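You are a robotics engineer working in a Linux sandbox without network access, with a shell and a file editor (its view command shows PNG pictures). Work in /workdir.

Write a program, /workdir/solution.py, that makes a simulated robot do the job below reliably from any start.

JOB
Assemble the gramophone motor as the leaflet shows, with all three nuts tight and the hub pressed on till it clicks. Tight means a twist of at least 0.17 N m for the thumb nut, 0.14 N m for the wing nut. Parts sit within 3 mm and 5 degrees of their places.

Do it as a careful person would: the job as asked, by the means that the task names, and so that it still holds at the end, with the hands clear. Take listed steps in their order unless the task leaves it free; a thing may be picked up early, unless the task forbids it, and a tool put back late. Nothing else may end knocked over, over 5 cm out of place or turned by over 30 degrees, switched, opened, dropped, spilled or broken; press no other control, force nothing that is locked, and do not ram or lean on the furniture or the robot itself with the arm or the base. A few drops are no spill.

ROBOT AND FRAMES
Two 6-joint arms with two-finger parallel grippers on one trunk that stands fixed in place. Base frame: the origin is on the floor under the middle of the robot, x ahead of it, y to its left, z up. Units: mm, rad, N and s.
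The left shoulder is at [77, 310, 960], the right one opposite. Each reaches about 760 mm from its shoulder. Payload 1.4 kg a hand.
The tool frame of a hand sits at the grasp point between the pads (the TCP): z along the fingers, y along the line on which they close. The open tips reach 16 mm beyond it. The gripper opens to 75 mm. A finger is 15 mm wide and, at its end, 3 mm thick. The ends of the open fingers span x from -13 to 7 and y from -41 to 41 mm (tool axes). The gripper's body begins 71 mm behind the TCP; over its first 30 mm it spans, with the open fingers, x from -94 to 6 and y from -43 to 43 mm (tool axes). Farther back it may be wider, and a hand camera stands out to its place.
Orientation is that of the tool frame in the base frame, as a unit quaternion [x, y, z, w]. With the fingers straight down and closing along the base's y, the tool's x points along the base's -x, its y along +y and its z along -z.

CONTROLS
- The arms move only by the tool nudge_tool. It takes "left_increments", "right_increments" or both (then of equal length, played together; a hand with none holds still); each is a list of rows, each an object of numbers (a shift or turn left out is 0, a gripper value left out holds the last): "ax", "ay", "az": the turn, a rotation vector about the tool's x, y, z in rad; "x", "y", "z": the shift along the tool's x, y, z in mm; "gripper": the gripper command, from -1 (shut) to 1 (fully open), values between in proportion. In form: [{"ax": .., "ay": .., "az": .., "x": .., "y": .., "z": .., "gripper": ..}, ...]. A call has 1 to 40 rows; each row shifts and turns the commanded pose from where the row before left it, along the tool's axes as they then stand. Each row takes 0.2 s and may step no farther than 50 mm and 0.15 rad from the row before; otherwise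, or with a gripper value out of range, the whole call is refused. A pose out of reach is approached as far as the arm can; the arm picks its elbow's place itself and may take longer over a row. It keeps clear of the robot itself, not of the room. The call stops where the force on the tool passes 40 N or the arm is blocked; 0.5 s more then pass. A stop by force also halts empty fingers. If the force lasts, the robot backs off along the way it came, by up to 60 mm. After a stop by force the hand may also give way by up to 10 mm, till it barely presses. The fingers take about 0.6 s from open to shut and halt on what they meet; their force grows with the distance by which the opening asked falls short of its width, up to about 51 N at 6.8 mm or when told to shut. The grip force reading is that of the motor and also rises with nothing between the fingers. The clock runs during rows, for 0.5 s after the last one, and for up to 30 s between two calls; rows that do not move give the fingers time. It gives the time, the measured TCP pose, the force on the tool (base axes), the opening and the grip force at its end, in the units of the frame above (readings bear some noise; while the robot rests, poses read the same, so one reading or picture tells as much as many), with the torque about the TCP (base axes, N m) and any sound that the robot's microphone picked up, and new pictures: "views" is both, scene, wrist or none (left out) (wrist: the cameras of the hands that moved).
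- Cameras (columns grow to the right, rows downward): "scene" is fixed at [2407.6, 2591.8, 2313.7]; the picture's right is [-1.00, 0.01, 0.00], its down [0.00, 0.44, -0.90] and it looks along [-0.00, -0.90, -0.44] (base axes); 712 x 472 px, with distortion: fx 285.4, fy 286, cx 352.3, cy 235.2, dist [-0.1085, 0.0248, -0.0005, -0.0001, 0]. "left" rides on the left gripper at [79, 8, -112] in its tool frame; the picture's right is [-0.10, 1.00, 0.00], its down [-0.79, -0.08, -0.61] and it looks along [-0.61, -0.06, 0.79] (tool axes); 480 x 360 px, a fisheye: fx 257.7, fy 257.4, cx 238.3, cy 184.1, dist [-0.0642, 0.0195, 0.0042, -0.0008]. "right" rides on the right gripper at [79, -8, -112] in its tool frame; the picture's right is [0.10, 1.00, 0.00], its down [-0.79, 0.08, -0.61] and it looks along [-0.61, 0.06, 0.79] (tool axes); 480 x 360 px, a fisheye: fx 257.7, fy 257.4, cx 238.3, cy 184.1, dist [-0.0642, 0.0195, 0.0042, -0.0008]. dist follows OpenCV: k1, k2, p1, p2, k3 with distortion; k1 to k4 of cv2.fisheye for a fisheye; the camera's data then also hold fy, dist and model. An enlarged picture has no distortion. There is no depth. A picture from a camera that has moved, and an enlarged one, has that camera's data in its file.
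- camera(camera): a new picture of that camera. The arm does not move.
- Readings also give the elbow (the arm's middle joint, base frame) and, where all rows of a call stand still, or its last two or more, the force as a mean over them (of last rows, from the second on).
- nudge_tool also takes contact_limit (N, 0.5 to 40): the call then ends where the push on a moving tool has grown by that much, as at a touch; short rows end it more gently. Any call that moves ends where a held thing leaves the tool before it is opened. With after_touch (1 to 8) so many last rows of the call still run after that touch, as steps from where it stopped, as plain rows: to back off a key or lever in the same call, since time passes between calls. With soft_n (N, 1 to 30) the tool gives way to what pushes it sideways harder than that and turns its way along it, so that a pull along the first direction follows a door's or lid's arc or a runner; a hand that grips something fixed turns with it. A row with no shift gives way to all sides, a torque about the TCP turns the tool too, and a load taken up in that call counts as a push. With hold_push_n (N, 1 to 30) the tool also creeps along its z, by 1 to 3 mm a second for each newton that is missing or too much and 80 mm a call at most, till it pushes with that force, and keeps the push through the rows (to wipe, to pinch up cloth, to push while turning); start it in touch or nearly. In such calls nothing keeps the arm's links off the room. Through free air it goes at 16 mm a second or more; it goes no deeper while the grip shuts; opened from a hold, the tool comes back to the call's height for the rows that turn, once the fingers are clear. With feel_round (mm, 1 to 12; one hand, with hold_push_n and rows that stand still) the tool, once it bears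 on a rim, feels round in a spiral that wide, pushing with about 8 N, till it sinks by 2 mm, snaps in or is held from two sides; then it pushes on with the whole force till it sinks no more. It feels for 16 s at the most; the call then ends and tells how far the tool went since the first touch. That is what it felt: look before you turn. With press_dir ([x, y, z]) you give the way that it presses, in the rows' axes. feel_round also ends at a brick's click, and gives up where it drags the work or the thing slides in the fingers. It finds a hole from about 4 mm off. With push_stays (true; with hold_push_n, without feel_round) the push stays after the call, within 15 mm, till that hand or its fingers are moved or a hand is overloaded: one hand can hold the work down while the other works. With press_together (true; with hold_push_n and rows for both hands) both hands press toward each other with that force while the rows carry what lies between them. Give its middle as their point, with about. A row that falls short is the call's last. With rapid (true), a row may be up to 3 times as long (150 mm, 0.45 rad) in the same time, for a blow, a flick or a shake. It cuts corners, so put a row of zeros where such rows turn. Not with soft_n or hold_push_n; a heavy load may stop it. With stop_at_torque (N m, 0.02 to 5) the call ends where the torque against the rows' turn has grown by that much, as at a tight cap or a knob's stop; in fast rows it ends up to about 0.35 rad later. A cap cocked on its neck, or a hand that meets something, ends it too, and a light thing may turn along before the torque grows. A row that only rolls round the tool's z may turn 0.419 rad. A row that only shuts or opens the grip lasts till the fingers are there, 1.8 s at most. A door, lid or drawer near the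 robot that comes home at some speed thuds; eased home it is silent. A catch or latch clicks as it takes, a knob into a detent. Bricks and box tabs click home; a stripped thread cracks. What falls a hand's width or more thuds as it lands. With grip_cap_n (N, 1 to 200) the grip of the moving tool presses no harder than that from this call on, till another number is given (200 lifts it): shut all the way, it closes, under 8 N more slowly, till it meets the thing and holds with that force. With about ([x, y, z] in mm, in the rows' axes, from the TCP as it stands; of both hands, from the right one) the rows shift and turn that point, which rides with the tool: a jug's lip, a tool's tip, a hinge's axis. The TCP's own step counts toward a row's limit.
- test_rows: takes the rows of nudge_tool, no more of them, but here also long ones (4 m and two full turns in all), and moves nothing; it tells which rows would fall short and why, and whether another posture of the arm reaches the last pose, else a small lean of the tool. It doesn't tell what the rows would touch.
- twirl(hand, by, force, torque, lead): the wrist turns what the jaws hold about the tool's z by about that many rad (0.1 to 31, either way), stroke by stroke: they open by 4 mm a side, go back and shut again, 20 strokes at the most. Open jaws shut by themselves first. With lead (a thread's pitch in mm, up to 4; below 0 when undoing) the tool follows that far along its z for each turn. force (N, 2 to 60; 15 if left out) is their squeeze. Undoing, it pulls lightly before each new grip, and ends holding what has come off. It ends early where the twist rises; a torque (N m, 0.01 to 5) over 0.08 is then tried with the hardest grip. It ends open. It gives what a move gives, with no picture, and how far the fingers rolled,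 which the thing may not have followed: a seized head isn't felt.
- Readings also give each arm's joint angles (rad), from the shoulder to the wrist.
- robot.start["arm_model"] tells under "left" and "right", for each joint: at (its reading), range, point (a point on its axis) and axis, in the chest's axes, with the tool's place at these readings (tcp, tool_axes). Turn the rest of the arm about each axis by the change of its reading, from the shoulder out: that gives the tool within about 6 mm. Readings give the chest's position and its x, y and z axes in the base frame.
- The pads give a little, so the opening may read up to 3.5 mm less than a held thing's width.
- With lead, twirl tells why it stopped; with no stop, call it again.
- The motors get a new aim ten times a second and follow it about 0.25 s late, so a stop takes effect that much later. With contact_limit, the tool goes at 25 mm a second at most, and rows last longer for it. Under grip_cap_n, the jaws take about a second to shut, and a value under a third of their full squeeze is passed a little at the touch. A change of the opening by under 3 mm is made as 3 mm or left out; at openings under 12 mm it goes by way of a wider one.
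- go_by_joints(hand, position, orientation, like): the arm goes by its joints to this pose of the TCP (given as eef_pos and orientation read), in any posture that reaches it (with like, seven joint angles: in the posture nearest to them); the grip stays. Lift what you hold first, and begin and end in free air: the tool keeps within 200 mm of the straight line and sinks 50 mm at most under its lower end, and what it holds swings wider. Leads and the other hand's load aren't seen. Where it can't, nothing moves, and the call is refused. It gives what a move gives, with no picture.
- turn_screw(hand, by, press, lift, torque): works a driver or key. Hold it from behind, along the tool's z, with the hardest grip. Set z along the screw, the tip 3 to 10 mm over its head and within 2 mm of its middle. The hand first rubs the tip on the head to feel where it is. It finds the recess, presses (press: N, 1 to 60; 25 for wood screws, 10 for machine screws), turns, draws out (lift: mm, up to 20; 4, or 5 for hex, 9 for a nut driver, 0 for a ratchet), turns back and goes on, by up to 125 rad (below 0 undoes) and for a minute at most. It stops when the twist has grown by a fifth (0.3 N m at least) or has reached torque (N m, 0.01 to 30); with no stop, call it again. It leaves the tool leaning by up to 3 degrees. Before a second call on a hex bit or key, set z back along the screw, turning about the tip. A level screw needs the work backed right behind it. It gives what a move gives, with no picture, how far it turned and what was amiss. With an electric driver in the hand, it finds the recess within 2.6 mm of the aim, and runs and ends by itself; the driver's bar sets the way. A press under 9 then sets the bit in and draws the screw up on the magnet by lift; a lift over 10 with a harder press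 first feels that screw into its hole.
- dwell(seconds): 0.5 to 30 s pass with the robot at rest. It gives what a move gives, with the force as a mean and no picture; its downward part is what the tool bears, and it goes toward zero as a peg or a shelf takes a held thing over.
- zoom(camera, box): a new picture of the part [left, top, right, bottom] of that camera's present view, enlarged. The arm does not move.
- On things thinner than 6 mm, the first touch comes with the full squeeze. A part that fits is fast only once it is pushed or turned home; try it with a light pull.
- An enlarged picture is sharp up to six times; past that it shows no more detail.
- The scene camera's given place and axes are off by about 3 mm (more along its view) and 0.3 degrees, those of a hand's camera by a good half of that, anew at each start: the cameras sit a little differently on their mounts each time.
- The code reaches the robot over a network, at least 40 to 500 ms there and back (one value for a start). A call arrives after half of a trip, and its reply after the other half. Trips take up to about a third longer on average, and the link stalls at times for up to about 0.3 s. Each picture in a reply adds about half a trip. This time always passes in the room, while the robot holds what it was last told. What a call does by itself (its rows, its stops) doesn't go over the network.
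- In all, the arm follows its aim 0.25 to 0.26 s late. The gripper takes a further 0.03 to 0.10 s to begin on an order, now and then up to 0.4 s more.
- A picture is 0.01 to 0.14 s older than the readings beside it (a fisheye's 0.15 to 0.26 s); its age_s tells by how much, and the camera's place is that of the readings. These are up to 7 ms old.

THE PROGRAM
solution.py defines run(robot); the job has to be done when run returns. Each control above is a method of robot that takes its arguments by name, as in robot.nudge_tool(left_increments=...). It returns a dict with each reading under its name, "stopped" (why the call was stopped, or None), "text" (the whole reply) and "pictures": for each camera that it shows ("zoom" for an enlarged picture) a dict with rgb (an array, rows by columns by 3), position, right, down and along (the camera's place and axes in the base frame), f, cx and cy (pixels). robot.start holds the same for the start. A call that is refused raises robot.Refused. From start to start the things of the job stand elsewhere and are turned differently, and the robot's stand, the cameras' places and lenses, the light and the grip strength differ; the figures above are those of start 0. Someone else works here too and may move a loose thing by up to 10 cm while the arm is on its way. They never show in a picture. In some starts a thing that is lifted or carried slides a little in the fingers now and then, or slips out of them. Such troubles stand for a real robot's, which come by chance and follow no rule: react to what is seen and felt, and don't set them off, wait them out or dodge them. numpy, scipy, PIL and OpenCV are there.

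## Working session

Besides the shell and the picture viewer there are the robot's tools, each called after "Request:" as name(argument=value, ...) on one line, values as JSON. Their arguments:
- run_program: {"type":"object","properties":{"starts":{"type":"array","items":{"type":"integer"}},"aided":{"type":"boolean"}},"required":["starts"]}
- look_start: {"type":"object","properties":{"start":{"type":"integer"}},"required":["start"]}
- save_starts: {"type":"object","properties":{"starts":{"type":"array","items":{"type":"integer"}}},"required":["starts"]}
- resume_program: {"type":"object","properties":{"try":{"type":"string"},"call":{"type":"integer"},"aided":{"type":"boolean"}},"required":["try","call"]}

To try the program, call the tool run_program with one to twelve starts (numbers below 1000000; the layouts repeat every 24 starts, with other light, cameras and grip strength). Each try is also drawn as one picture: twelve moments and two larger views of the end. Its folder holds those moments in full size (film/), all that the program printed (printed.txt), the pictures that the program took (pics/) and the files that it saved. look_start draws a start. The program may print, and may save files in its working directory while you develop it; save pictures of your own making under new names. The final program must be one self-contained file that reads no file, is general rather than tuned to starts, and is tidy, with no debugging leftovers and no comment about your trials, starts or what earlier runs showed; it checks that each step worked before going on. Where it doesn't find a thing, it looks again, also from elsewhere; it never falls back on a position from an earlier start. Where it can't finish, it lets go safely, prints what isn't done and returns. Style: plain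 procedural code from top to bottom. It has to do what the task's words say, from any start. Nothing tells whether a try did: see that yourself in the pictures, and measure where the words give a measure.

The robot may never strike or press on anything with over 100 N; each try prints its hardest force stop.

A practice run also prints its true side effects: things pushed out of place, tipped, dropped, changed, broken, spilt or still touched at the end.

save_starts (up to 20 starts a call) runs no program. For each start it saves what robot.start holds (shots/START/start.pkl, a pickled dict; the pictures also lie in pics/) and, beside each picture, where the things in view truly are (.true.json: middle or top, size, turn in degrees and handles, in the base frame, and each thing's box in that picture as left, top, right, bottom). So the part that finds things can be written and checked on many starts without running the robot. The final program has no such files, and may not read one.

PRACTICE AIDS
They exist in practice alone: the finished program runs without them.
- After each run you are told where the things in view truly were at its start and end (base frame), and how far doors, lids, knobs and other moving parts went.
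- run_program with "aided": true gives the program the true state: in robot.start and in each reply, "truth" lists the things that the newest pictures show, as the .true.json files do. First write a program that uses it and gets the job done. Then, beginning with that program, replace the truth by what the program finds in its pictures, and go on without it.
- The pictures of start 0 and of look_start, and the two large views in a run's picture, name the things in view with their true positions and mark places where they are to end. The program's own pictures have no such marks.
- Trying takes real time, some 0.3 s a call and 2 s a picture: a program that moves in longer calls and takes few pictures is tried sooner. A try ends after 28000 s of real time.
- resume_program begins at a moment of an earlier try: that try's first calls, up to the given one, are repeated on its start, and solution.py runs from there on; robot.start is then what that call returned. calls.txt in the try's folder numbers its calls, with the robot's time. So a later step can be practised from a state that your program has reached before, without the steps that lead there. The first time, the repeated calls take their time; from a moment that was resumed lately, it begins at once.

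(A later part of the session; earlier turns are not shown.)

```bash
cd /workdir && cat src/40_arm.py
```

```text
# ---------------------------------------------------------------- the hands

FULL_GAP = 75.0
FINGER = [(16, -6.5, 3), (-12, -32, 8), (-40, -67, 20), (-48, -88, 24), (-57, -88, 26)]   # z, back x, thickness
FINGER_FRONT, TIP = 6.0, 16.0
STIFFNESS = np.array([80e3, 80e3, 80e3, 10e3, 10e3, 10e3])     # of the joints, N mm per rad


class Stuck(Exception):
    """The job cannot be carried on."""


class Slipped(Exception):
    """The held part has left the fingers."""


def finger_slice(z, back, thickness, gap, side):
    return oblong(back, FINGER_FRONT, side * gap / 2, side * (gap / 2 + thickness), z)


def make_hand(gap):
    """The hand as its own camera sees it, in the tool's frame; its edges are the fingers' outlines."""
    m = solid()
    for side in (1, -1):
        slices = [finger_slice(z, back - 1, thickness + 1.5, gap - 0.6, side) for z, back, thickness in FINGER]
        add_hull(m, np.vstack(slices[:2]))
        add_hull(m, np.vstack(slices[1:]))
    add_hull(m, np.vstack([oblong(-94, 8, -70, 70, z) for z in (-56, -200)]))
    return m


def make_finger_outlines(gap):
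    m = solid()
    inner = [(6, 0.3, 16), (-6.5, 0.3, 16), (-32, 1.5, -12), (-50, 3.4, -28.6)]
    outer = [(6, 3.0, 15), (6, 8.0, -12), (6, 13.6, -25), (6, 19.75, -40)]
    for side in (1, -1):
        for line, way in ((inner, -side), (outer, side)):
            points = (np.array(line) + [0, gap / 2, 0]) * [1, side, 1]
            m.lumps.append(points)
                add_line(m, a, b, (1, 0, 0), (1, 0, 0), bright=(0, way, 0))
    return m


def box_skin(low, high, spacing):
    axes = [np.linspace(a, b, int(np.ceil((b - a) / spacing)) + 1) for a, b in zip(low, high)]
    points = np.stack(np.meshgrid(*axes), -1).reshape(-1, 3)
    return points[((points == low) | (points == high)).any(1)]


@lru_cache(maxsize=200)
def hand_points(gap):
    """Points all over the hand, in the tool's frame."""
    z, back, thickness = np.array(FINGER)[::-1].T
    points = []
    for level in np.r_[16:-12:-2.0, -12:-58:-4.0]:
        corners = finger_slice(level, np.interp(level, z, back), np.interp(level, z, thickness), gap, 1)
        for a, b in zip(corners, np.roll(corners, -1, 0)):
            points.append(np.linspace(a, b, int(np.linalg.norm(b - a) / 3.5) + 1, endpoint=False))
    half_width = max(48, gap / 2 + 26)
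    body = box_skin((-94, -half_width, -102), (8, half_width, -60), 6.5)
    camera = apply(pose(rot([0, -0.66, 0]), (87, 0, -122)), box_skin((-14, -22, -14), (14, 22, 14), 6.5))
    strut = box_skin((8, -12, -138), (75, 12, -120), 8)
    wrist = box_skin((-80, -36, -230), (-8, 36, -110), 18)
    fingers = np.vstack(points)
    return np.vstack([fingers, fingers * [1, -1, 1], body[body[:, 2] > -102], camera, strut, wrist])


def note_reading(reply):
    job.reading = reply
    job.read_poses = {hand: pose(forward(hand, np.delete(reply[hand + '_joint angles'], 2))[:3, :3],
                                 reply[hand + '_eef_pos']) for hand in HANDS}


def reading_joints(hand):
    return backward(hand, job.read_poses[hand])


def gap_of(hand):
    return job.reading[hand + '_finger_gap']


def camera_pose(picture):
    u, _, vt = np.linalg.svd(np.array([picture['right'], picture['down'], picture['along']], float).T)
    return pose(u @ vt, picture['position'])


# ---------------------------------------------------------------- where the hands truly are
# The motors' readings are off by degrees. Every sight of the bed goes into one estimate of the
# robot's place and, for each arm, of its joints' offsets and sag, its shoulder and its camera.

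OFFSET, SAG, SHOULDER, MOUNT = slice(0, 6), slice(6, 12), slice(12, 18), slice(18, 24)
BASE_SPREAD = np.r_[200, 200, 50, 0.04, 0.04, 0.3]
ARM_SPREAD = np.r_[0.015, 0.02, 0.02, 0.04, 0.04, 0.05, 1e-4, 0.01, 0.01, 0.01, 0.01, 1e-4,
                   1.5, 1.5, 1.5, 0.003, 0.003, 0.003, 0.4, 0.4, 0.4, 0.004, 0.004, 0.004]
ARM_SHARE = {'left': np.r_[0:6, 6:30], 'right': np.r_[0:6, 30:54]}
SIGHT_NOISE = np.diag(np.square([0.6, 0.6, 0.6, 0.002, 0.002, 0.004]))


def joint_errors(q, errors):
    a, b, c = q[1], q[1] + q[2] - ELBOW_BEND, q[1] + q[2] + q[3]
    levers = np.array([0, np.sin(a) + np.sin(b) - 1, np.sin(b) - 1, np.sin(c), np.cos(c) * np.cos(q[4]), 0])
    return errors[OFFSET] + errors[SAG] * levers


def arm_base(hand, x):
    """The frame of an arm's readings in the bed's frame."""
    return twist(x[:6]) @ job.first_guess @ twist(x[6:][SHOULDER], shoulder(hand))


def true_pose(hand, q, x):
    return arm_base(hand, x) @ forward(hand, q + joint_errors(q, x[6:]))


def true_camera(hand, q, x):
    return true_pose(hand, q, x) @ twist(x[6:][MOUNT]) @ job.mounts[hand]


def estimate(hand):
    return job.errors[ARM_SHARE[hand]]


def tool_pose(hand):
    return true_pose(hand, reading_joints(hand), estimate(hand))


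def mount_of(hand):
    return twist(estimate(hand)[6:][MOUNT]) @ job.mounts[hand]


def joints_for(hand, T):
    """The joint readings at which the tool is truly at T."""
    q, errors = backward(hand, inv(job.bases[hand]) @ T), estimate(hand)[6:]
    return q - joint_errors(q - errors[OFFSET], errors)


def room_in_joints(q):
    """How far the joints are from their limits; a nearly straight elbow counts as a limit."""
    return min((q - JOINT_LOW).min(), (JOINT_HIGH - q).min(), (q[2] - ELBOW_BEND - 0.2) / 3)


def update_estimate(rounds):
    belief = 1 / np.r_[BASE_SPREAD, ARM_SPREAD, ARM_SPREAD] ** 2
    for _ in range(rounds):
        info, pull = np.diag(belief), -belief * job.errors
        for hand, q, camera, pivot, weight in job.sights:
            x = estimate(hand)
            miss = untwist(true_camera(hand, q, x) @ inv(camera), pivot)
            J = np.array([untwist(true_camera(hand, q, x + dx) @ inv(camera), pivot) - miss
                          for dx in 1e-5 * np.eye(len(x))]).T / 1e-5
            weight = weight / (1 + (miss @ weight @ miss) / 16) ** min(len(job.sights) / 6, 1)
            info[np.ix_(ARM_SHARE[hand], ARM_SHARE[hand])] += J.T @ weight @ J
            pull[ARM_SHARE[hand]] -= J.T @ weight @ miss
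        job.errors = job.errors + np.linalg.solve(info, pull)
    job.bases = {hand: arm_base(hand, estimate(hand)) for hand in HANDS}


def note_sight(view, bed_fit, rounds=1):
    """Takes in where a picture showed the bed."""
    weight = np.linalg.inv(np.linalg.inv(bed_fit.info / 10 + 1e-6 * np.eye(6)) + SIGHT_NOISE)
    back = inv(bed_fit.pose)
    job.sights.append((view.hand, view.joints, back @ view.camera, apply(back, bed_fit.pivot), weight))
    update_estimate(rounds)


# ---------------------------------------------------------------- pictures

def hand_view(hand, picture, rgb, f, centre):
    job.read_poses[hand] = camera_pose(picture) @ inv(job.lenses[hand]['mount'])
    view = make_view(rgb, f, centre, tool_pose(hand) @ mount_of(hand))
    view.hand, view.joints, view.tool = hand, reading_joints(hand), tool_pose(hand)
    view.blockers = [(make_hand(gap_of(hand)), view.tool)]
    return view


def in_tool_frame(view):
    back = inv(view.tool)
    return SimpleNamespace(**{**vars(view), 'camera': back @ view.camera,
                              'blockers': [(m, back @ T) for m, T in view.blockers]})


def fisheye_pixels(hand, directions):
    lens = job.lenses[hand]
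    off_axis = np.hypot(directions[..., 0], directions[..., 1]) + 1e-9
    angle = np.arctan2(off_axis, directions[..., 2])
    bent = angle * np.polyval([*lens['dist'][3::-1], 1], angle ** 2)
    return (bent / off_axis)[..., None] * directions[..., :2] * lens['f'] + [lens['cx'], lens['cy']]


def wide_look(hand):
    """The whole picture of a hand's camera, straightened."""
    picture = job.robot.camera(camera=hand)['pictures'][hand]
    f, centre = 330.0, (560.0, 300.0)
    u, v = np.meshgrid(np.arange(1120.0), np.arange(520.0))
    source = fisheye_pixels(hand, np.dstack([u - centre[0], v - centre[1], np.full(u.shape, f)]))
    rgb = cv2.remap(picture['rgb'], source.astype(np.float32), None, cv2.INTER_CUBIC, borderMode=cv2.BORDER_REPLICATE)
    view = hand_view(hand, picture, rgb, f, centre)
    from_middle = source - (239.5, 179.5)
    view.keep *= (abs(from_middle) < (238, 178)).all(2) & (np.linalg.norm(from_middle, axis=2) < 262)
    return view


def look(hand, point, width):
    """An enlarged picture, about width mm across, around a point."""
    target = apply(inv(tool_pose(hand) @ mount_of(hand)), point)
    half = np.clip(130 * width / np.linalg.norm(target), 35, 150)
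    u, v = np.clip(fisheye_pixels(hand, target), half, np.array([480, 360]) - half)
    box = [int(round(edge)) for edge in (u - half, v - half, u + half, v + half)]
    picture = job.robot.zoom(camera=hand, box=box)['pictures']['zoom']
    return hand_view(hand, picture, picture['rgb'], picture['f'], (picture['cx'], picture['cy']))


# ---------------------------------------------------------------- keeping clear of things

CELL, CORNER, CELLS = 1.5, np.array([-330.0, -750.0]), (570, 1000)


def cells_of(points):
    return np.clip(np.round((points[..., :2] - CORNER) / CELL).astype(int), 0, np.array(CELLS) - 1)


def standing_things(without=()):
    """All things whose place is known, as (solid, pose)."""
    return [(thing.solid, thing.pose) for name, thing in job.things.items()
            if thing.pose is not None and name not in without]


def relief(things, margin):
    """A map of how high the things rise, widened by the margin or, if that is below zero, narrowed."""
    heights = np.full(CELLS, TABLE_TOP, np.float32)
    lumps = [apply(T, corners) for m, T in things for corners in m.lumps]
    for corners in sorted(lumps, key=lambda corners: corners[:, 2].max()):
        rim = cv2.convexHull(np.round((corners[:, 1::-1] - CORNER[::-1]) / CELL * 8).astype(np.int32))
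        cv2.fillConvexPoly(heights, rim, float(corners[:, 2].max()), cv2.LINE_8, 3)
    size = 2 * int(round(abs(margin) / CELL)) + 1
    disc = cv2.getStructuringElement(cv2.MORPH_ELLIPSE, (size, size))
    return cv2.dilate(heights, disc) if margin > 0 else cv2.erode(heights, disc)


def level_under(heights, points):
    cells = cells_of(points)
    return heights[cells[..., 0], cells[..., 1]]


def clearance(heights, points):
    return (points[..., 2] - level_under(heights, points)).min(-1)


def near_trunk(hand, points):
    x, y, _ = apply(inv(job.bases[hand]), points).T
    return ((x < 170) & (abs(y) < 240)).any()


# ---------------------------------------------------------------- moving

def row_between(A, B):
    step = untwist(inv(A) @ B)
    return dict(zip(('x', 'y', 'z', 'ax', 'ay', 'az'), map(float, step.round(7))))


def blend(A, B, share):
    turn = rotvec(A[:3, :3].T @ B[:3, :3])
    return pose(A[:3, :3] @ rot(share * turn), A[:3, 3] + share * (B[:3, 3] - A[:3, 3]))


def paced(poses, stride):
    """Poses along a path, at most stride mm and a row's turn apart, closer at both ends."""
    steps = np.array([untwist(inv(A) @ B) for A, B in zip(poses, poses[1:])])
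    lengths = np.maximum(np.linalg.norm(steps[:, :3], axis=1) / stride, np.linalg.norm(steps[:, 3:], axis=1) / 0.145)
    marks = np.r_[0, np.cumsum(lengths + 1e-9)]
    count = int(np.ceil(marks[-1] + 1))
    paces = np.ones(count)
    paces[[0, -1]] = 0.5
    places = np.interp(np.cumsum(paces) / paces.sum() * marks[-1], marks, np.arange(len(marks)))
    starts = np.minimum(places.astype(int), len(poses) - 2)
    return [blend(poses[i], poses[i + 1], place - i) for i, place in zip(starts, places)]


def send(hand, aims, gap=None, **options):
    """Leads the commanded pose through the aims, in the robot's frame. Gives why it stopped, or None."""
    aims = [within_limits(hand, A) for A in aims]
    for first in range(0, len(aims), 40):
        batch = [job.aims[hand]] + aims[first:first + 40]
        rows = [row_between(A, B) for A, B in zip(batch, batch[1:])]
        if gap is not None:
            rows[0]['gripper'] = float(np.clip(2 * gap / FULL_GAP - 1, -1, 1))
        note_reading(job.robot.nudge_tool(**{hand + '_increments': rows}, **options))
        job.aims[hand] = batch[-1]
        if job.reading['stopped']:
            job.aims[hand] = job.read_poses[hand]
        if job.held is not None and (gap_of(job.held.hand) < job.held.gap - 3 or 'left the tool' in str(job.reading['stopped'])):
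            raise Slipped(f'the {job.held.name} slipped out')
        if job.reading['stopped']:
            return job.reading['stopped']
    return None


def aim_for(hand, T, push=0.0):
    """The command under which the soft arm, with what it holds, rests at T and pushes down so hard."""
    q, point = joints_for(hand, T), np.array([0, 0, TIP])
    if job.held is not None and job.held.hand == hand:
        thing = job.things[job.held.name]
        point, push = middle_of(thing.solid, job.held.pose), push - thing.weight
    heights = np.array([apply(forward(hand, q + dq), point)[2] for dq in np.vstack([np.zeros(6), 1e-5 * np.eye(6)])])
    return forward(hand, q - push * (heights[1:] - heights[0]) / 1e-5 / STIFFNESS)


def glide(hand, poses, stride=45.0, gap=None, push=0.0, **options):
    """Takes the tool along straight lines through poses in the bed's frame; at the last it pushes down."""
    aims = [aim_for(hand, T) for T in poses] + ([aim_for(hand, poses[-1], push)] if push else [])
    return send(hand, paced([job.aims[hand]] + aims, stride), gap, **options)


def miss_of(hand, goal):
    """The shift and the turn that would take the tool to the goal."""
    T = tool_pose(hand)
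    return untwist(goal @ inv(T), T[:3, 3])


def steps_between(A, B, stride):
    step = untwist(inv(A) @ B)
    count = int(np.ceil(np.linalg.norm(step[:3]) / stride + np.linalg.norm(step[3:]) / 0.1))
    return [blend(A, B, (i + 1) / count) for i in range(count)]


def steer(hand, goal, drop=0.0, push=0.0, stride=4.0, gain=0.65, **options):
    """Makes up for most of the way that the tool lies off the goal, and lowers it by drop on top.
    Then it pushes down harder than before by push."""
    R, A = job.bases[hand][:3, :3].T, job.aims[hand]
    step = gain * miss_of(hand, goal) - np.r_[drop * UP, 0, 0, 0]
    B = twist(np.r_[R @ step[:3], R @ step[3:]], A[:3, 3]) @ A
    C = aim_for(hand, goal, push) @ inv(aim_for(hand, goal)) @ B
    return send(hand, steps_between(A, B, stride) + (steps_between(B, C, stride) if push else []), **options)


def level_with(hand, goal):
    """The goal at the tool's present height."""
    return shift(0, 0, -miss_of(hand, goal)[2]) @ goal


def set_gap(hand, gap, **options):
    send(hand, [job.aims[hand]], gap, **options)


def drawn_in(hand, T):
    """The pose, moved toward the shoulder till the arm reaches it, and turned as the wrist allows."""
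    inward = unit((apply(job.bases[hand], shoulder(hand)) - T[:3, 3]) * [1, 1, 0])
    for _ in range(50):
        q = joints_for(hand, T)
        if room_in_joints(q) > 0.01:
            break
        if q[2] < ELBOW_BEND + 0.25:
            T = pose(p=5 * inward) @ T
        else:
            T = pose(true_pose(hand, np.clip(q, JOINT_LOW + 0.04, JOINT_HIGH - 0.04), estimate(hand))[:3, :3], T[:3, 3])
    return T


def route(hand, start, goal, points, heights, headroom=18.0):
    """Poses from start to goal: even in the joints, and arched over whatever stands between."""
    q0, q1 = joints_for(hand, start), joints_for(hand, drawn_in(hand, goal))
    count = int(max(np.linalg.norm(goal[:3, 3] - start[:3, 3]) / 15, abs(q1 - q0).max() / 0.1)) + 2
    poses = [true_pose(hand, q, estimate(hand)) for q in np.linspace(q0, q1, count)]
    for _ in range(3):
        levels = np.array([T[2, 3] + max(0, headroom - clearance(heights, apply(T, points))) for T in poses])
        arch = np.minimum(np.maximum.accumulate(levels), np.maximum.accumulate(levels[::-1])[::-1])
        arch = np.max([level - 12 * abs(np.arange(count) - i) for i, level in enumerate(arch)], axis=0)
        poses = [drawn_in(hand, shift(0, 0, level - T[2, 3]) @ T) for T, level in zip(poses, arch)]
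    return poses + [drawn_in(hand, goal)]


def carried_points(hand):
    points = hand_points(gap_of(hand))
    if job.held is not None and job.held.hand == hand:
        skin = job.things[job.held.name].solid.edges[::6, POINT]
        points = np.vstack([points, apply(job.held.pose, skin), apply(job.held.pose, corners_of(job.things[job.held.name].solid))])
    return points


def go(hand, goal, gap=None):
    """Takes the hand over all things to a pose. Where it meets something, it goes on higher up."""
    points = np.vstack([carried_points(hand), hand_points(gap_of(hand) if gap is None else gap)])
    heights = np.maximum(relief(standing_things(), 15), BOARD_TOP + 15)
    for extra in (0, 40, 80):
        poses = route(hand, tool_pose(hand), goal, points, heights + extra)
        stopped = glide(hand, poses, 45.0 if job.held is None and not extra else 30.0, gap)
        if not stopped and np.linalg.norm(miss_of(hand, poses[-1])[:3]) < 25:
            return
        job.aims[hand] = aim_for(hand, tool_pose(hand))
    raise Stuck(f'the {hand} arm is held up on its way')


def travel(hand, goal, gap=None):
    """Takes the hand to a pose, after getting the other hand out of the way."""
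    for other in HANDS:
        if other != hand:
            park(other)
    job.parked[hand] = False
    go(hand, goal, gap)


def park(hand):
    if not job.parked[hand]:
        go(hand, job.bases[hand] @ pose(downward(0, 0), (260, 420 * HANDS[hand], 990)))
        job.parked[hand] = True
```

```bash
cd /workdir && cat src/50_survey.py src/55_finding.py
```

```text
# ---------------------------------------------------------------- getting to know the bench

def assembly():
    """The bed with what has been built on it."""
    return joined([(thing.solid, thing.pose) for thing in job.things.values() if thing.fixed])


def best_fit(views, m, poses, spread, **options):
    return max((fit(views, m, T, spread, **options) for T in poses), key=lambda result: result.score)


def fit_fingers(hand):
    """Finds how the camera sits on the hand, from where it sees the open fingers."""
    view = in_tool_frame(look(hand, apply(tool_pose(hand), (0, 0, -4)), 135))
    view.blockers = []
    outlines, eye = make_finger_outlines(gap_of(hand)), view.camera[:3, 3]
    result = fit([view], outlines, sweep(view, outlines, [np.eye(4)], 7, 0.5)[0], (2, 2, 2, 0.003, 0.003, 0.003),
                 pivot=eye, search=1.5, prior=np.eye(4))
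    if result.score > 0.5:
        job.mounts[hand] = inv(result.pose) @ job.mounts[hand]
    return result.score > 0.5


def sight_bed(hand, doubt):
    """Looks at the bed from where the hand is; doubt is how many mm it may seem to be off."""
    bed, middle = assembly(), np.array([0.0, 0.0, 30.0])
    view = look(hand, middle, 270 + doubt)
    eye, turn = view.camera[:3, 3], doubt / 400
    guesses = [twist(np.r_[unit(middle - eye) * depth, 0, 0, yaw], middle)
               for depth in np.linspace(-1, 1, 3) * doubt / 3 for yaw in np.linspace(-turn, turn, 5)]
    result = best_fit([view], bed, sweep(view, bed, guesses, doubt + 3, 1.2)[:3], (20, 20, 20, 0.1, 0.1, 0.1),
                      pivot=middle, search=2.5)
    result = fit([view], bed, result.pose, (20, 20, 20, 0.1, 0.1, 0.1), pivot=middle, search=1.5)
    if result.score > 0.45:
        note_sight(view, result, rounds=3)
    return result.score > 0.45


def find_bed(hand):
    """Looks over the bench from one place after another till the bed is seen."""
    bed, side = assembly(), HANDS[hand]
    for x, y, yaw in ((380, 90, -0.3), (360, -10, -0.5), (380, 220, 0), (300, 90, 0), (420, 130, -1.2)):
        glide(hand, [job.bases[hand] @ pose(downward(yaw * side, 0.15), (x, y * side, 990))], gap=FULL_GAP)
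        view = wide_look(hand)
        ahead = view.tool[:3, 3] * [1, 1, 0] + [60, 0, 0]
        guesses = [pose(p=ahead + [0, across, height]) @ spin(yaw)
                   for across in (-130, 0, 130) for height in (-20, 0, 20) for yaw in np.arange(-16, 17, 4) * DEG]
        found = [sweep(view, bed, guesses[i:i + 27], 130, 2.0)[:3] for i in (0, 27, 54)]
        result = best_fit([view], bed, sum(found, []), (20, 20, 20, 0.08, 0.08, 0.08), search=5)
        if result.score > 0.35:
            before = list(job.sights), job.errors
            note_sight(view, result, rounds=4)
            if sight_bed(hand, 12) and fit_fingers(hand):
                return
            job.sights, job.errors = before
            update_estimate(0)
    raise Stuck('the motor bed was not found')


def viewpoint(hand, target, yaw, lean, distance):
    """The pose from which the camera sees the target, distance mm away and just short of the fingertips."""
    R = downward(yaw, lean)
    mount = mount_of(hand)
    return pose(R, target - R @ (mount[:3, 3] + distance * unit([0, 0, 45] - mount[:3, 3])))


def look_from(hand, goal):
    """Takes the empty hand to a pose, or to one as near as it reaches that is well over all things."""
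    room = clearance(relief(standing_things(), 15), apply(drawn_in(hand, goal), hand_points(FULL_GAP)))
    travel(hand, shift(0, 0, max(0, 20 - room)) @ goal, gap=FULL_GAP)


def look_over(hand, x, y, turn=0.0, distance=290):
    """Takes the camera to where it sees the bench around a point, as steeply as the arm reaches."""
    point = np.array([x, y, BOARD_TOP])
    goals = [viewpoint(hand, point, bearing(hand, point) + turn, lean, distance) for lean in np.arange(-15, 46, 5) * DEG]
    look_from(hand, next((goal for goal in goals if room_in_joints(joints_for(hand, goal)) > 0.03), goals[-1]))


def bearing(hand, point):
    x, y, _ = point - apply(job.bases[hand], shoulder(hand))
    return np.arctan2(y, x)


def calibrate(hand):
    """Looks at the bed with the wrist turned many ways, to learn the arm's errors."""
    for other in HANDS:
        if other != hand:
            park(other)
    find_bed(hand)
    middle, side, seen = np.array([0.0, 0.0, 30.0]), HANDS[hand], 0
    for turn, lean, distance, doubt in ((50, 20, 330, 40), (90, 10, 320, 30), (45, 45, 300, 20), (0, 0, 310, 15),
                                        (-10, 40, 280, 12), (-55, 25, 290, 12), (-90, 15, 300, 12)):
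        look_from(hand, viewpoint(hand, middle, bearing(hand, middle) + turn * side * DEG, lean * DEG, distance))
        seen += sight_bed(hand, doubt)
    if seen < 4:
        raise Stuck(f'the {hand} camera does not show the bed well enough')




# ---------------------------------------------------------------- finding things

BENCH = (-182.0, 330.0, -480.0, 480.0)
LOOKOUTS = [(65, -260), (-110, -230), (-110, -30), (140, 80), (170, 280), (10, 270), (-110, 220), (-110, 30),
            (-90, -370), (-90, 370), (140, -90), (200, -330), (90, 400)]
PLATES = ('board', 'bed', 'peg board', 'bridge rest', 'bridge')      # a part may fall on top of these
SURE, LIKELY, POSSIBLE = 0.42, 0.24, 0.15                            # merits of a fit


def find_stand(name):
    """Finds the leaflet, the peg board or the bridge's rest, with the parts that are on it."""
    stand = job.things[name]
    group = joined([(stand.solid, np.eye(4))] + [(job.things[part].solid, T) for part, T in stand.load.items()])
    x, y, level = stand.region
    guesses = [shift(x + dx, y + dy, level) @ spin(yaw) for dx in (-70, 0, 70) for dy in (-70, 0, 70)
               for yaw in np.arange(-15, 16, 3) * DEG]
    for turn, dx, dy in ((0, 0, 0), (0.5, -40, 0), (-0.5, 0, 60), (0, -60, -60)):
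        look_over(stand.hand, stand.lookout[0] + dx, stand.lookout[1] + dy, turn, stand.lookout[2])
        view = wide_look(stand.hand)
        spread, blockers = (20, 20, 3, 0.01, 0.01, 0.1), [(assembly(), np.eye(4))]
        found = [grounded_at(view, T, level) for T in sweep(view, group, guesses, 50, 2.5, blockers)[:6]]
        result = best_fit([view], group, found, spread, search=6, blockers=blockers)
        result = fit([view], group, grounded_at(view, result.pose, level), spread, search=3, blockers=blockers)
        if result.score > 0.4:
            stand.pose = grounded_at(view, result.pose, level)
            for part, T in stand.load.items():
                job.things[part].pose = stand.pose @ T
            return True
    return False


def grounded_at(view, T, level):
    """The upright pose on a level that looks most like T."""
    return pose(p=on_level(view, project(view, T[:3, 3]), level)) @ spin(heading(T))


def known_shapes(margin, without=(), plates=True):
    """The things whose place is known, swollen by a margin; with their flat tops or without."""
    shapes = []
    for name, thing in job.things.items():
        if thing.pose is not None and name not in ('board', *without):
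            m = swollen(thing.solid, margin)
            m.hulls = m.hulls[1:] if name in PLATES and not plates else m.hulls
            shapes.append((m, thing.pose))
    return shapes


def odd_spots(view, on_plates):
    """Places on the bench that show edges of more than one direction and are not a known thing's,
    the plainest first."""
    step = 2.0
    grid = np.stack(np.meshgrid(np.arange(*BENCH[:2], step), np.arange(*BENCH[2:], step), BOARD_TOP, indexing='ij'), -1)[:, :, 0]
    pixels = project(view, grid).astype(np.float32)
    free = (np.linalg.norm(grid - view.camera[:3, 3], axis=2) < 430) & (cv2.remap(view.keep, pixels, None, cv2.INTER_NEAREST) > 0)
    free[free] = in_sight(view, grid[free], known_shapes(3, plates=not on_plates))
    free = cv2.erode(free.astype(np.uint8), np.ones((5, 5)))
    plan = cv2.remap(np.log(view.smooth + 30), pixels, None, cv2.INTER_LINEAR)
    gx, gy = (cv2.Sobel(plan, -1, dx, 1 - dx, scale=0.125) * free[..., None] for dx in (1, 0))
    xx, xy, yy = (cv2.GaussianBlur(product.sum(2), (0, 0), 4) for product in (gx * gx, gx * gy, gy * gy))
    odd = np.sqrt(np.maximum((xx + yy) / 2 - np.hypot((xx - yy) / 2, xy), 0))
    peaks = (odd == cv2.dilate(odd, np.ones((13, 13)))) & (odd > 0.07)
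    corners = np.vstack([on_level(view, project(view, apply(T, corners_of(m))), BOARD_TOP) for m, T in standing_things()])
    apart = np.linalg.norm(grid[peaks][:, None] - corners, axis=2).min(1)
    return grid[peaks][np.argsort(-odd[peaks] * np.clip(apart / 20, 0.3, 1))]


def floors_for(names):
    """Two reliefs of the other things: a part that lies on them keeps over the first and meets the second."""
    return [relief(standing_things(['unexplored', *names]), margin) for margin in (-7, 4)]


def way_to_floor(m, T, ray, floors):
    """How far the solid has to move along the ray to neither stick in the floor nor hang over it."""
    steps = np.arange(-60, 60, 0.5)
    points = apply(T, np.vstack([corners_of(m), m.edges[::8, POINT]])) + steps[:, None, None] * ray
    steps = steps[(clearance(floors[0], points) > -0.3) & (clearance(floors[1], points) < 0.3)]
    return min(steps, key=abs, default=60.0)


def nearest_like(thing, A, B):
    """Of the poses in which a part looks as at A, the one that is turned least from B."""
    A = max((A @ like for like in thing.likes), key=lambda T: np.trace(T[:3, :3].T @ B[:3, :3]))
    return pose(turn_onto(B[:3, 2], A[:3, 2]) @ B[:3, :3], A[:3, 3]) if is_round(thing) else A


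def alike(thing, A, B, distance, angle):
    if np.linalg.norm(middle_of(thing.solid, A) - middle_of(thing.solid, B)) > distance:
        return False
    return np.linalg.norm(untwist(nearest_like(thing, A, B) @ inv(B))[3:]) < angle


def candidates(view, name, middle, any_way, floors):
    """Poses around a point in which the part's outline suits the picture: as it was last seen and as
    it lies on a level floor or, with any_way, tipped over a step and turned any way."""
    thing, blockers, found = job.things[name], blockers_of(name), []
    m, ray, size = thing.solid, unit(middle - view.camera[:3, 3]), size_of(thing.solid)

    def add(turns, count, **options):
        poses = [pose(R, middle - middle_of(m, pose(R))) for R in turns]
        poses = sweep(view, m, poses, 14 + size / 3, size / 55, blockers, **options)
        found.extend(islice((T for T in poses if not any(alike(thing, T, other, 5, 0.25) for other in found)), count))

    if not any_way:
        if thing.pose is not None:
            add([thing.pose[:3, :3]], 1)
        for side, _ in rests(name):
            count = 1 if is_round(thing) and abs(side[2]) > 0.99 else int(max(36, size / 2))
            add([rot(2 * np.pi * i / count * UP) @ turn_onto(side, -UP) for i in range(count)], 1)
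        return found
    around = spokes(np.arange(24) * np.pi / 12)
    uphill = level_under(floors[1], middle + (size / 3 + 14) * around) @ around
    if is_round(thing) and np.linalg.norm(uphill) > 10:
        for flat in (0, np.pi):
            add([rot((flat + tilt) * unit(np.cross(uphill, UP))) for tilt in np.arange(10, 70, 4) * DEG], 2)
    if is_round(thing):
        sides = spokes(np.arange(0.1, np.pi, 0.17))[:, [1, 2, 0]]
    else:
        levels = (np.arange(120) + 0.5) / 60 - 1
        sides = spokes(np.arange(120) * 2.4) * np.sqrt(1 - levels ** 2)[:, None] + np.outer(levels, UP)
    add([turn_onto(side, -ray) for side in sides], 3 if is_round(thing) else 5, rolls=np.arange(30) * np.pi / 15)
    return found


def rested(view, name, T, floors):
    """Fits of a part near the pose T: as it is, and settled on a side. The merit counts how likely it lies so."""
    thing, blockers, results = job.things[name], blockers_of(name), []
    m, middle, side = thing.solid, middle_of(thing.solid, T), settled(thing, -T[2, :3])
    ray, uneven = unit(middle - view.camera[:3, 3]), np.ptp(level_under(floors[1], apply(T, corners_of(m)))) > 5
    ways = [(T, 0.15, -0.05 if uneven else -0.2)]
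    if angle_between(side, -T[2, :3]) < 0.5:
        flat = turned(T, turn_onto(T[:3, :3] @ side, -UP), middle)
        ways.append((flat, 0.01, 0) if abs(side[2]) > 0.99 else (flat, 0.03, -0.02))
    for start, tilt, bonus in ways:
        result = fit([view], m, start, (8, 8, 8, tilt, tilt, 0.2), search=1.5, blockers=blockers)
        step = way_to_floor(m, result.pose, ray, floors)
        result.pose, result.name = pose(p=np.clip(0.6 * step, -5, 5) * ray) @ result.pose, name
        result.merit = result.score + bonus - 0.03 * (T[2, 2] < -0.5) - (step / 45) ** 2
        results.append(result)
    return results


def recognise(view, names, spot):
    """The best fit of any of the named parts that lies at the spot, or None.
    A fit counts for less where it leaves edges close around it unexplained."""
    eye, floors, results = view.camera[:3, 3], floors_for(names), []
    coarse = np.indices(np.array(view.keep.shape[::-1]) // 4).reshape(2, -1).T * 4 + 1.5
    clear = in_sight(view, on_level(view, coarse, TABLE_TOP - 5), known_shapes(2, names, plates=False))
    view.keep = view.keep * cv2.resize(clear.reshape(view.keep.shape[1] // 4, -1).T.astype(np.float32), view.keep.shape[::-1])
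    view, pixels = without_lines(view, max(42, *(job.things[name].longest + 12 for name in names)) / pixel_size(view, spot))
    marks = on_level(view, pixels, TABLE_TOP - 5)
    marks = marks[in_sight(view, marks, known_shapes(4, names))]
    sight_line = on_level(view, project(view, spot), np.arange(min(eye[2] - 60, 120), TABLE_TOP, -1.0)[:, None])
    for any_way in (False, True):
        for name in names:
            m = job.things[name].solid
            middle = sight_line[np.argmax(sight_line[:, 2] - level_under(floors[0], sight_line) < min(size_of(m) / 6, 15))]
            for T in candidates(view, name, middle, any_way, floors):
                rough = fit([view], m, T, (10, 10, 8, 0.3, 0.3, 0.3), search=size_of(m) / 25, blockers=blockers_of(name))
                for result in rested(view, name, rough.pose, floors) if rough.score > 0.2 else []:
                    back = inv(result.pose)
                    inner, outer = (hidden(swollen(m, by), apply(back, eye), apply(back, marks)) for by in (3.5, 14))
                    result.merit -= 0.6 * (outer & ~inner).sum() / (outer.sum() + 20)
                    result.middle = middle_of(m, result.pose)
                    if not any(touches(other, apply(inv(at), [result.middle]), 2) for other, at in known_shapes(0, names)):
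                        results.append(result)
        if any(result.merit > SURE + 0.06 for result in results):
            break
    return max(results, key=lambda result: result.merit, default=None)


def identify(hand, names, spot):
    """Looks closely at a spot. Gives the fit of the named part that may lie there, or None."""
    result = recognise(look(hand, spot, max(size_of(job.things[name].solid) for name in names) + 45), names, spot)
    return result if result is not None and result.merit > POSSIBLE else None


def nearer_hand(x, y):
    return min(HANDS, key=lambda hand: np.hypot(*apply(job.bases[hand], shoulder(hand))[:2] - (x, y)))


def second_look(names, point, turn):
    """Looks at a point from close by, turned so far from the arm's direction. Gives what is seen, or None."""
    hand = nearer_hand(*point[:2])
    look_over(hand, *point[:2], turn * HANDS[hand], 200)
    result = identify(hand, names, point)
    return result if result is not None and result.merit > LIKELY else None


def search(names, lookouts, on_plates):
    """Looks for loose parts from one lookout after another, and then from other sides. What is not
    plain at first sight is looked at again."""
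    for turn, distance in ((0, 290), (0.7, 250), (-0.7, 250)):
        looked_at = np.zeros((0, 3))
        for x, y in lookouts:
            hand, doubts = nearer_hand(x, y), []
            look_over(hand, x, y, turn, distance)
            view = wide_look(hand)
            for spot in odd_spots(view, on_plates)[:8]:
                fresh = (np.linalg.norm(looked_at - spot, axis=1) < 14).sum() < 2
                if unknown(names) and fresh and in_sight(view, spot[None], known_shapes(8, plates=not on_plates))[0]:
                    looked_at, result = np.vstack([looked_at, spot]), identify(hand, unknown(names), spot)
                    if result is not None and result.merit > SURE:
                        job.things[result.name].pose = result.pose
                    elif result is not None and all(np.linalg.norm(result.middle - other.middle) > 15 for other in doubts):
                        doubts.append(result)
            for doubt in sorted(doubts, key=lambda doubt: -doubt.merit):
                if unknown(names) and not any(touches(m, apply(inv(T), [doubt.middle]), 2) for m, T in known_shapes(0)):
                    result = second_look(unknown(names), doubt.middle, 0.6 - turn)
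                    if result is not None and (result.merit > SURE or np.linalg.norm(result.middle - doubt.middle) < 15):
                        job.things[result.name].pose = result.pose
            if not unknown(names):
                return
    raise Stuck('not found: ' + ', '.join(unknown(names)))


def unknown(names):
    return [name for name in names if job.things[name].pose is None]


def stand_of(name):
    return next((stand for stand in job.stands if name in job.things[stand].load), None)


def find_again(name, point):
    """Finds a part that is missed, beginning around the point where it was last known to be."""
    thing, stand = job.things[name], stand_of(name)
    if stand is not None:
        before = job.things[stand].pose
        if find_stand(stand) and np.linalg.norm(untwist(inv(before) @ job.things[stand].pose) * [1, 1, 1, 0, 0, 100]) > 12:
            return
        del job.things[stand].load[name]
    thing.pose = None
    around = [point[:2] + way for way in ((0, 0), (-70, 0), (0, 80), (0, -80))]
    search([name], around + sorted(LOOKOUTS, key=lambda place: np.linalg.norm(place - point[:2])), on_plates=True)


def survey():
    """Learns the arms' errors and where everything lies."""
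    for hand in HANDS:
        calibrate(hand)
        for name in job.stands:
            if job.things[name].hand == hand and not find_stand(name):
                raise Stuck(f'the {name} was not found')
    search(unknown(job.parts), LOOKOUTS, on_plates=False)
    del job.things['unexplored']
    left, right = job.things['left thumb nut'], job.things['right thumb nut']
    left.pose, right.pose = sorted([left.pose, right.pose], key=lambda T: -T[1, 3])
```

```bash
cd /workdir && cat src/60_grips.py
```

```text
# ---------------------------------------------------------------- the parts, and how they can be held

ANY_TURN = [spin(angle) for angle in np.arange(24) * np.pi / 12]
LEAN_STEP, LEAN_STEPS = 5 * DEG, 72


def part(m, weight, seat, rise, grips, likes=ANY_TURN, thread=0.0, tight=0.0):
    """seat is where it belongs and rise how far above that it meets its post. likes are the motions that
    leave it the same. A nut slides down till thread mm over its seat, and is tightened to tight N m."""
    longest = np.ptp(corners_of(m), axis=0)[2 if len(likes) > 1 else 1:].max()
    centre = np.average([lump.mean(0) for lump in m.lumps], 0, [ConvexHull(lump).volume for lump in m.lumps])
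    planes = ConvexHull(corners_of(m) - centre).equations
    return SimpleNamespace(solid=m, pose=None, fixed=False, weight=weight, seat=seat, rise=rise, grips=grips,
                           likes=likes, thread=thread, tight=tight, longest=longest, failures=[],
                           faces=planes[:, :3] / -planes[:, 3:])


def is_round(thing):
    return len(thing.likes) > 2


def round_grip(level, width, bite, cost=0.0):
    """bite is how far the tips reach past the grip's centre."""
    return [SimpleNamespace(centre=(0, 0, level), facing=0, width=width, bite=bite, cost=cost)]


def flat_grip(centre, facing, width, bite, cost=0.0):
    return [SimpleNamespace(centre=centre, facing=facing + turn, width=width, bite=bite, cost=cost) for turn in (0, np.pi)]


def make_parts():
    """The parts in the leaflet's order."""
    pillar, nut, one_way = round_grip(46, 16, 14), round_grip(9, 23.4, 6), [np.eye(4)]
    either_end = ANY_TURN + [pose(rot([np.pi, 0, 0]), (0, 0, 62)) @ T for T in ANY_TURN]
    return {
        'barrel': part(make_barrel(), 3.6, shift(0, ARBOR, WASHER_TOP), 87, round_grip(24, 58, 8) + round_grip(2, 72, 6, 3)),
        'spindle': part(make_spindle(), 0.5, shift(0, BUSH, PLATE_TOP), 20,
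                        round_grip(74, 6.9, 14) + round_grip(42, 17, 5, 1.5)),
        'second wheel': part(make_second_wheel(), 1.4, shift(0, WHEEL_POST, WASHER_TOP), 67,
                             round_grip(50, 17.7, 6) + round_grip(18, 12.6, 6, 1.5) + round_grip(38, 55, 6, 2)),
        'governor': part(make_governor(), 0.75, shift(0, GOVERNOR_POST, WASHER_TOP), 67,
                         round_grip(54, 32, 9) + round_grip(8, 10, 5, 1.5)),
        'brake': part(make_brake(), 0.5, shift(BRAKE_X, np.mean(BRAKE_PINS), PLATE_TOP), 9,
                      flat_grip((-2, 0, 47), 0, 13.6, 11) + flat_grip((0.5, 0, 32), np.pi / 2, 12.6, 6, 1.5), one_way),
        'left pillar': part(make_pillar(), 0.75, shift(0, STUD, PLATE_TOP), 87, pillar, either_end),
        'right pillar': part(make_pillar(), 0.75, shift(0, -STUD, PLATE_TOP), 87, pillar, either_end),
        'bridge': part(make_bridge(), 2.0, shift(0, 0, BRIDGE_LEVEL), 28, flat_grip((0, 0, 4), np.pi / 2, 40, 7), one_way),
        'left thumb nut': part(make_thumb_nut(), 0.3, shift(0, STUD, BRIDGE_TOP), 17, nut, thread=6, tight=0.3),
        'right thumb nut': part(make_thumb_nut(), 0.3, shift(0, -STUD, BRIDGE_TOP), 17, nut, thread=6, tight=0.3),
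        'pawl': part(make_pawl(), 0.1, shift(*PAWL_PIN, BRIDGE_TOP) @ spin(167 * DEG), 11,
                     flat_grip((1, 0, 6), 0, 10.9, 4) + flat_grip((7.5, 0, 5), np.pi / 2, 26, 4, 1), one_way),
        'ratchet': part(make_ratchet(), 0.4, shift(0, ARBOR, BRIDGE_TOP), 19, round_grip(5, 37.5, 4)),
        'wing nut': part(make_wing_nut(), 0.2, shift(0, ARBOR, BRIDGE_TOP + 8), 11, flat_grip((0, 0, 14), 0, 41.8, 7),
                         [spin(0), spin(np.pi)], thread=6, tight=0.25),
        'hub': part(make_hub(), 0.8, shift(0, BUSH, 94), 12, round_grip(17, 48, 7) + round_grip(5, 21.6, 4, 1.5)),
    }


def make_stands():
    """What else stands on the bench: in which region, which hand looks for it from where, and what is on it."""
    def stand(m, region, hand, lookout, load):
        return SimpleNamespace(solid=m, pose=None, fixed=False, region=region, hand=hand, lookout=lookout, load=load)

    return {'bridge rest': stand(make_bridge_rest(), (0, 270, BOARD_TOP), 'left', (10, 270, 290), {'bridge': shift(0, 0, 10)}),
            'leaflet': stand(make_leaflet(), (220, 0, TABLE_TOP), 'left', (400, 60, 450), {}),
            'peg board': stand(make_peg_board(), (50, -270, BOARD_TOP), 'right', (65, -260, 290),
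                               {name: shift(x, y, 8) for name, (x, y) in PEGS.items()})}


def settled(thing, side):
    """The side on which a part comes to rest when it is let go with the given side down."""
    for _ in range(12):
        side = unit(thing.faces[(thing.faces @ side).argmax()])
    return side


def same_side(thing, a, b):
    if is_round(thing):
        return any(abs(angle_between(T[:3, :3] @ a, UP) - angle_between(b, UP)) < 0.1 for T in thing.likes[::24])
    return any(angle_between(T[:3, :3] @ a, b) < 0.35 for T in thing.likes)


@lru_cache(maxsize=None)
def rests(name):
    """The sides on which a part lies firmly, each with the slant, in steps, from which it falls back onto it."""
    thing, found = job.things[name], []
    for face in thing.faces[np.argsort(-np.linalg.norm(thing.faces, axis=1))]:
        side = settled(thing, face)
        if not any(same_side(thing, side, other) for other, _ in found):
            around = spokes(np.arange(8) * np.pi / 4) @ turn_onto(UP, side).T
            firm = [all(same_side(thing, settled(thing, rot(axis * (steps + 1.5) * LEAN_STEP) @ side), side) for axis in around)
                    for steps in range(7)]
            found.append((side, (firm + [False]).index(False) - 1))
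    return [(side, slant) for side, slant in found if slant >= 0]


def grip_pose(grip, lean, bite):
    """The tool's pose in the part's frame; lean counts in steps."""
    return pose(downward(grip.facing, lean * LEAN_STEP), grip.centre) @ shift(0, 0, bite - TIP)


def touches(m, points, margin):
    x, y, radius, z0, z1 = m.rods.T
    inside = ((np.hypot(points[:, :1] - x, points[:, 1:2] - y) < radius + margin)
              & (points[:, 2:] > z0 - margin) & (points[:, 2:] < z1 + margin)).any()
    return inside or any(((points @ planes[:, :3].T + planes[:, 3]) < margin).all(1).any() for planes in m.hulls)


@lru_cache(maxsize=None)
def own_grips(name):
    """The (grip, lean) in which the hand keeps clear of the part itself, with the tool's pose."""
    thing = job.things[name]
    every = [(number, lean, grip_pose(grip, lean, grip.bite)) for number, grip in enumerate(thing.grips)
             for lean in range(LEAN_STEPS)]
    return [(number, lean, G) for number, lean, G in every
            if not touches(thing.solid, apply(G, hand_points(thing.grips[number].width + 3)), 0.5)]


def reliefs(name):
    """The relief of all but one part: with a narrow margin, and with a comfortable one."""
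    return [relief(standing_things([name]), margin) for margin in (2, 7)]


def headroom(T, points, heights):
    """How high the hand is over the things; only its tips may come close."""
    return clearance(heights, apply(T, points) - np.outer(np.clip((TIP - 4 - points[:, 2]) / 4, 0, 4), UP))


def strain(hand, T, rise, weight):
    """How awkward it is for the arm to carry a weight up and down from a pose; infinite if it cannot."""
    low = joints_for(hand, T)
    if room_in_joints(low) < 0.03:
        return np.inf
    high = joints_for(hand, shift(0, 0, rise) @ T)
    room = min(room_in_joints(low), room_in_joints(high), JOINT_HIGH[3] - high[3] - 0.02 * weight)
    if room < 0.03:
        return np.inf
    return 0.08 / room + 0.15 * low[5] ** 2 + 0.5 * (low[4] - np.pi / 2) ** 2


def ways_to_hold(name, poses, rise, slack, maps, most_slant=0.6, hands=HANDS):
    """For each (hand, grip, lean), the easiest way to hold the part at one of the poses, with the
    fingers slack mm wider than it and the line on which they close nearly level."""
    thing, ways, ups = job.things[name], {}, np.array([T[2, :3] for T in poses])
    for number, lean, G in own_grips(name):
        grip = thing.grips[number]
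        points = hand_points(min(grip.width + slack, FULL_GAP))
        tip_slopes, slants, steepnesses = (-ups @ G[:3, :3]).T
        for i in np.flatnonzero((steepnesses > np.cos(68 * DEG)) & (abs(slants) < most_slant)):
            costs = {hand: strain(hand, poses[i] @ G, rise, thing.weight) for hand in hands}
            if min(costs.values()) == np.inf:
                continue
            lift = max(0, 0.5 - headroom(poses[i] @ G, points, maps[0]))
            if lift > grip.bite * steepnesses[i] + 6 * abs(tip_slopes[i]) - 2.5:
                continue
            tool = shift(0, 0, lift) @ poses[i] @ G
            cost = (grip.cost + 4 * (1 - steepnesses[i]) + 8 * max(0, tip_slopes[i] - 0.65) + abs(slants[i]) + 0.15 * lift
                    + np.clip(-headroom(tool, points, maps[1]) / 4, 0, 1)
                    + sum(np.linalg.norm(untwist(inv(failed) @ tool) / [30, 30, 30, 0.4, 0.4, 0.4]) < 1 for failed in thing.failures))
            for hand in hands:
                key = hand, number, lean
                if cost + costs[hand] < (ways[key].cost if key in ways else np.inf) and not near_trunk(hand, apply(tool, points)):
                    ways[key] = SimpleNamespace(cost=cost + costs[hand], pose=poses[i], up=tool[2, :3], lift=lift, rest=None)
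    return ways


def best_move(name, picks, puts):
    """The cheapest grip that suits both ends, or None."""
    shared = [key for key in picks if key in puts]
    if not shared:
        return None
    hand, number, lean = key = min(shared, key=lambda key: picks[key].cost + puts[key].cost)
    pick, put, grip = picks[key], puts[key], job.things[name].grips[number]
    away = pick.lift * pick.up + max(0, put.lift - pick.lift * pick.up @ put.up) * put.up
    return SimpleNamespace(hand=hand, cost=pick.cost + put.cost, start=pick.pose, goal=put.pose, rest=put.rest,
                           grip=grip_pose(grip, lean, grip.bite) @ pose(p=away), centre=grip.centre,
                           width=grip.width, bite=grip.bite)


def poses_like(thing, T):
    """The poses in which a part lies as at T; those of a round part include some with a level y axis."""
    if is_round(thing):
        x, y, z = T[:3, 2]
        T = pose(rot(np.arctan2(y, x) * UP) @ rot([0, np.arctan2(np.hypot(x, y), z), 0]), T[:3, 3])
    return [T @ like for like in thing.likes]


def seat_poses(thing):
    return [thing.seat @ turn for turn in (ANY_TURN if len(thing.likes) > 1 else thing.likes)]


def lowered(m, T, level):
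    """The pose, moved up or down till the solid stands on that level."""
    return shift(0, 0, level - apply(T, corners_of(m))[:, 2].min()) @ T


def free_spots(radius, heights):
    """Roomy places on the board: one between the arms, and one before the left and the right arm."""
    room = cv2.distanceTransform((abs(heights - BOARD_TOP) < 1).astype(np.uint8), cv2.DIST_L2, 5) * CELL - radius
    places = np.indices(CELLS).transpose(1, 2, 0) * CELL + CORNER
    spots = []
    for y in (0, 260, -260):
        worth = np.minimum(room, 45) - 0.25 * np.linalg.norm(places - apply(job.bases['left'], (370, y, 750))[:2], axis=2)
        spots.append(places[np.unravel_index(np.where(room > 6, worth, worth - 1000).argmax(), CELLS)])
    return spots


def stops_for(name, maps):
    """Where and how the part could be set down on the way to be gripped anew: the ways to hold it
    there, and by how many steps it may be set down aslant."""
    thing, stops = job.things[name], []
    for (x, y), hands in zip(free_spots(size_of(thing.solid) / 3, maps[0]), (HANDS, ['left'], ['right'])):
        for side, slant in rests(name):
            T = pose(turn_onto(side, -UP))
            T = lowered(thing.solid, pose(p=-middle_of(thing.solid, T)) @ T, BOARD_TOP)
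            for turn in ANY_TURN[::24 if is_round(thing) and abs(side[2]) > 0.99 else 2]:
                poses = poses_like(thing, shift(x, y, 0) @ turn @ T)
                stops.append((ways_to_hold(name, poses, 45, 12, maps, 0.2, hands), slant))
    return stops


def with_set_downs(name, puts, stops):
    """Adds to the ways of putting the part those that set it down at a stop from which it can go on."""
    thing, more = job.things[name], dict(puts)
    for ways, most in stops:
        onward = best_move(name, ways, puts)
        for (hand, number, lean), way in ways.items() if onward else ():
            grip = thing.grips[number]
            for slant in range(-most, most + 1):
                key = hand, number, (lean + slant) % LEAN_STEPS
                cost = way.cost + onward.cost + 2 + 2 / (most + 1) + 0.2 * abs(slant) + 2 * (slant / (most + 1)) ** 2
                if key not in more or cost < more[key].cost:
                    T = way.pose @ grip_pose(grip, lean, TIP) @ inv(grip_pose(grip, lean + slant, TIP))
                    more[key] = SimpleNamespace(cost=cost, pose=T, up=way.up, lift=way.lift, rest=way.pose)
    return more


def plan_move(name):
    """The next move that brings the part nearer to its seat: straight there, or to a stop on the way."""
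    thing, maps = job.things[name], reliefs(name)
    lying = thing.pose
    if not is_raised(name):
        lying = shift(0, 0, np.clip(way_to_floor(thing.solid, lying, UP, floors_for([name])), -15, 15)) @ lying
    picks = ways_to_hold(name, poses_like(thing, lying), 45, 12, maps)
    puts = ways_to_hold(name, seat_poses(thing), thing.rise + 14, 8, maps)
    move = best_move(name, picks, puts)
    if picks and (move is None or move.cost > 5):
        stops = stops_for(name, maps)
        for _ in range(4):
            puts = with_set_downs(name, puts, stops)
        move = best_move(name, picks, puts)
    return move
```

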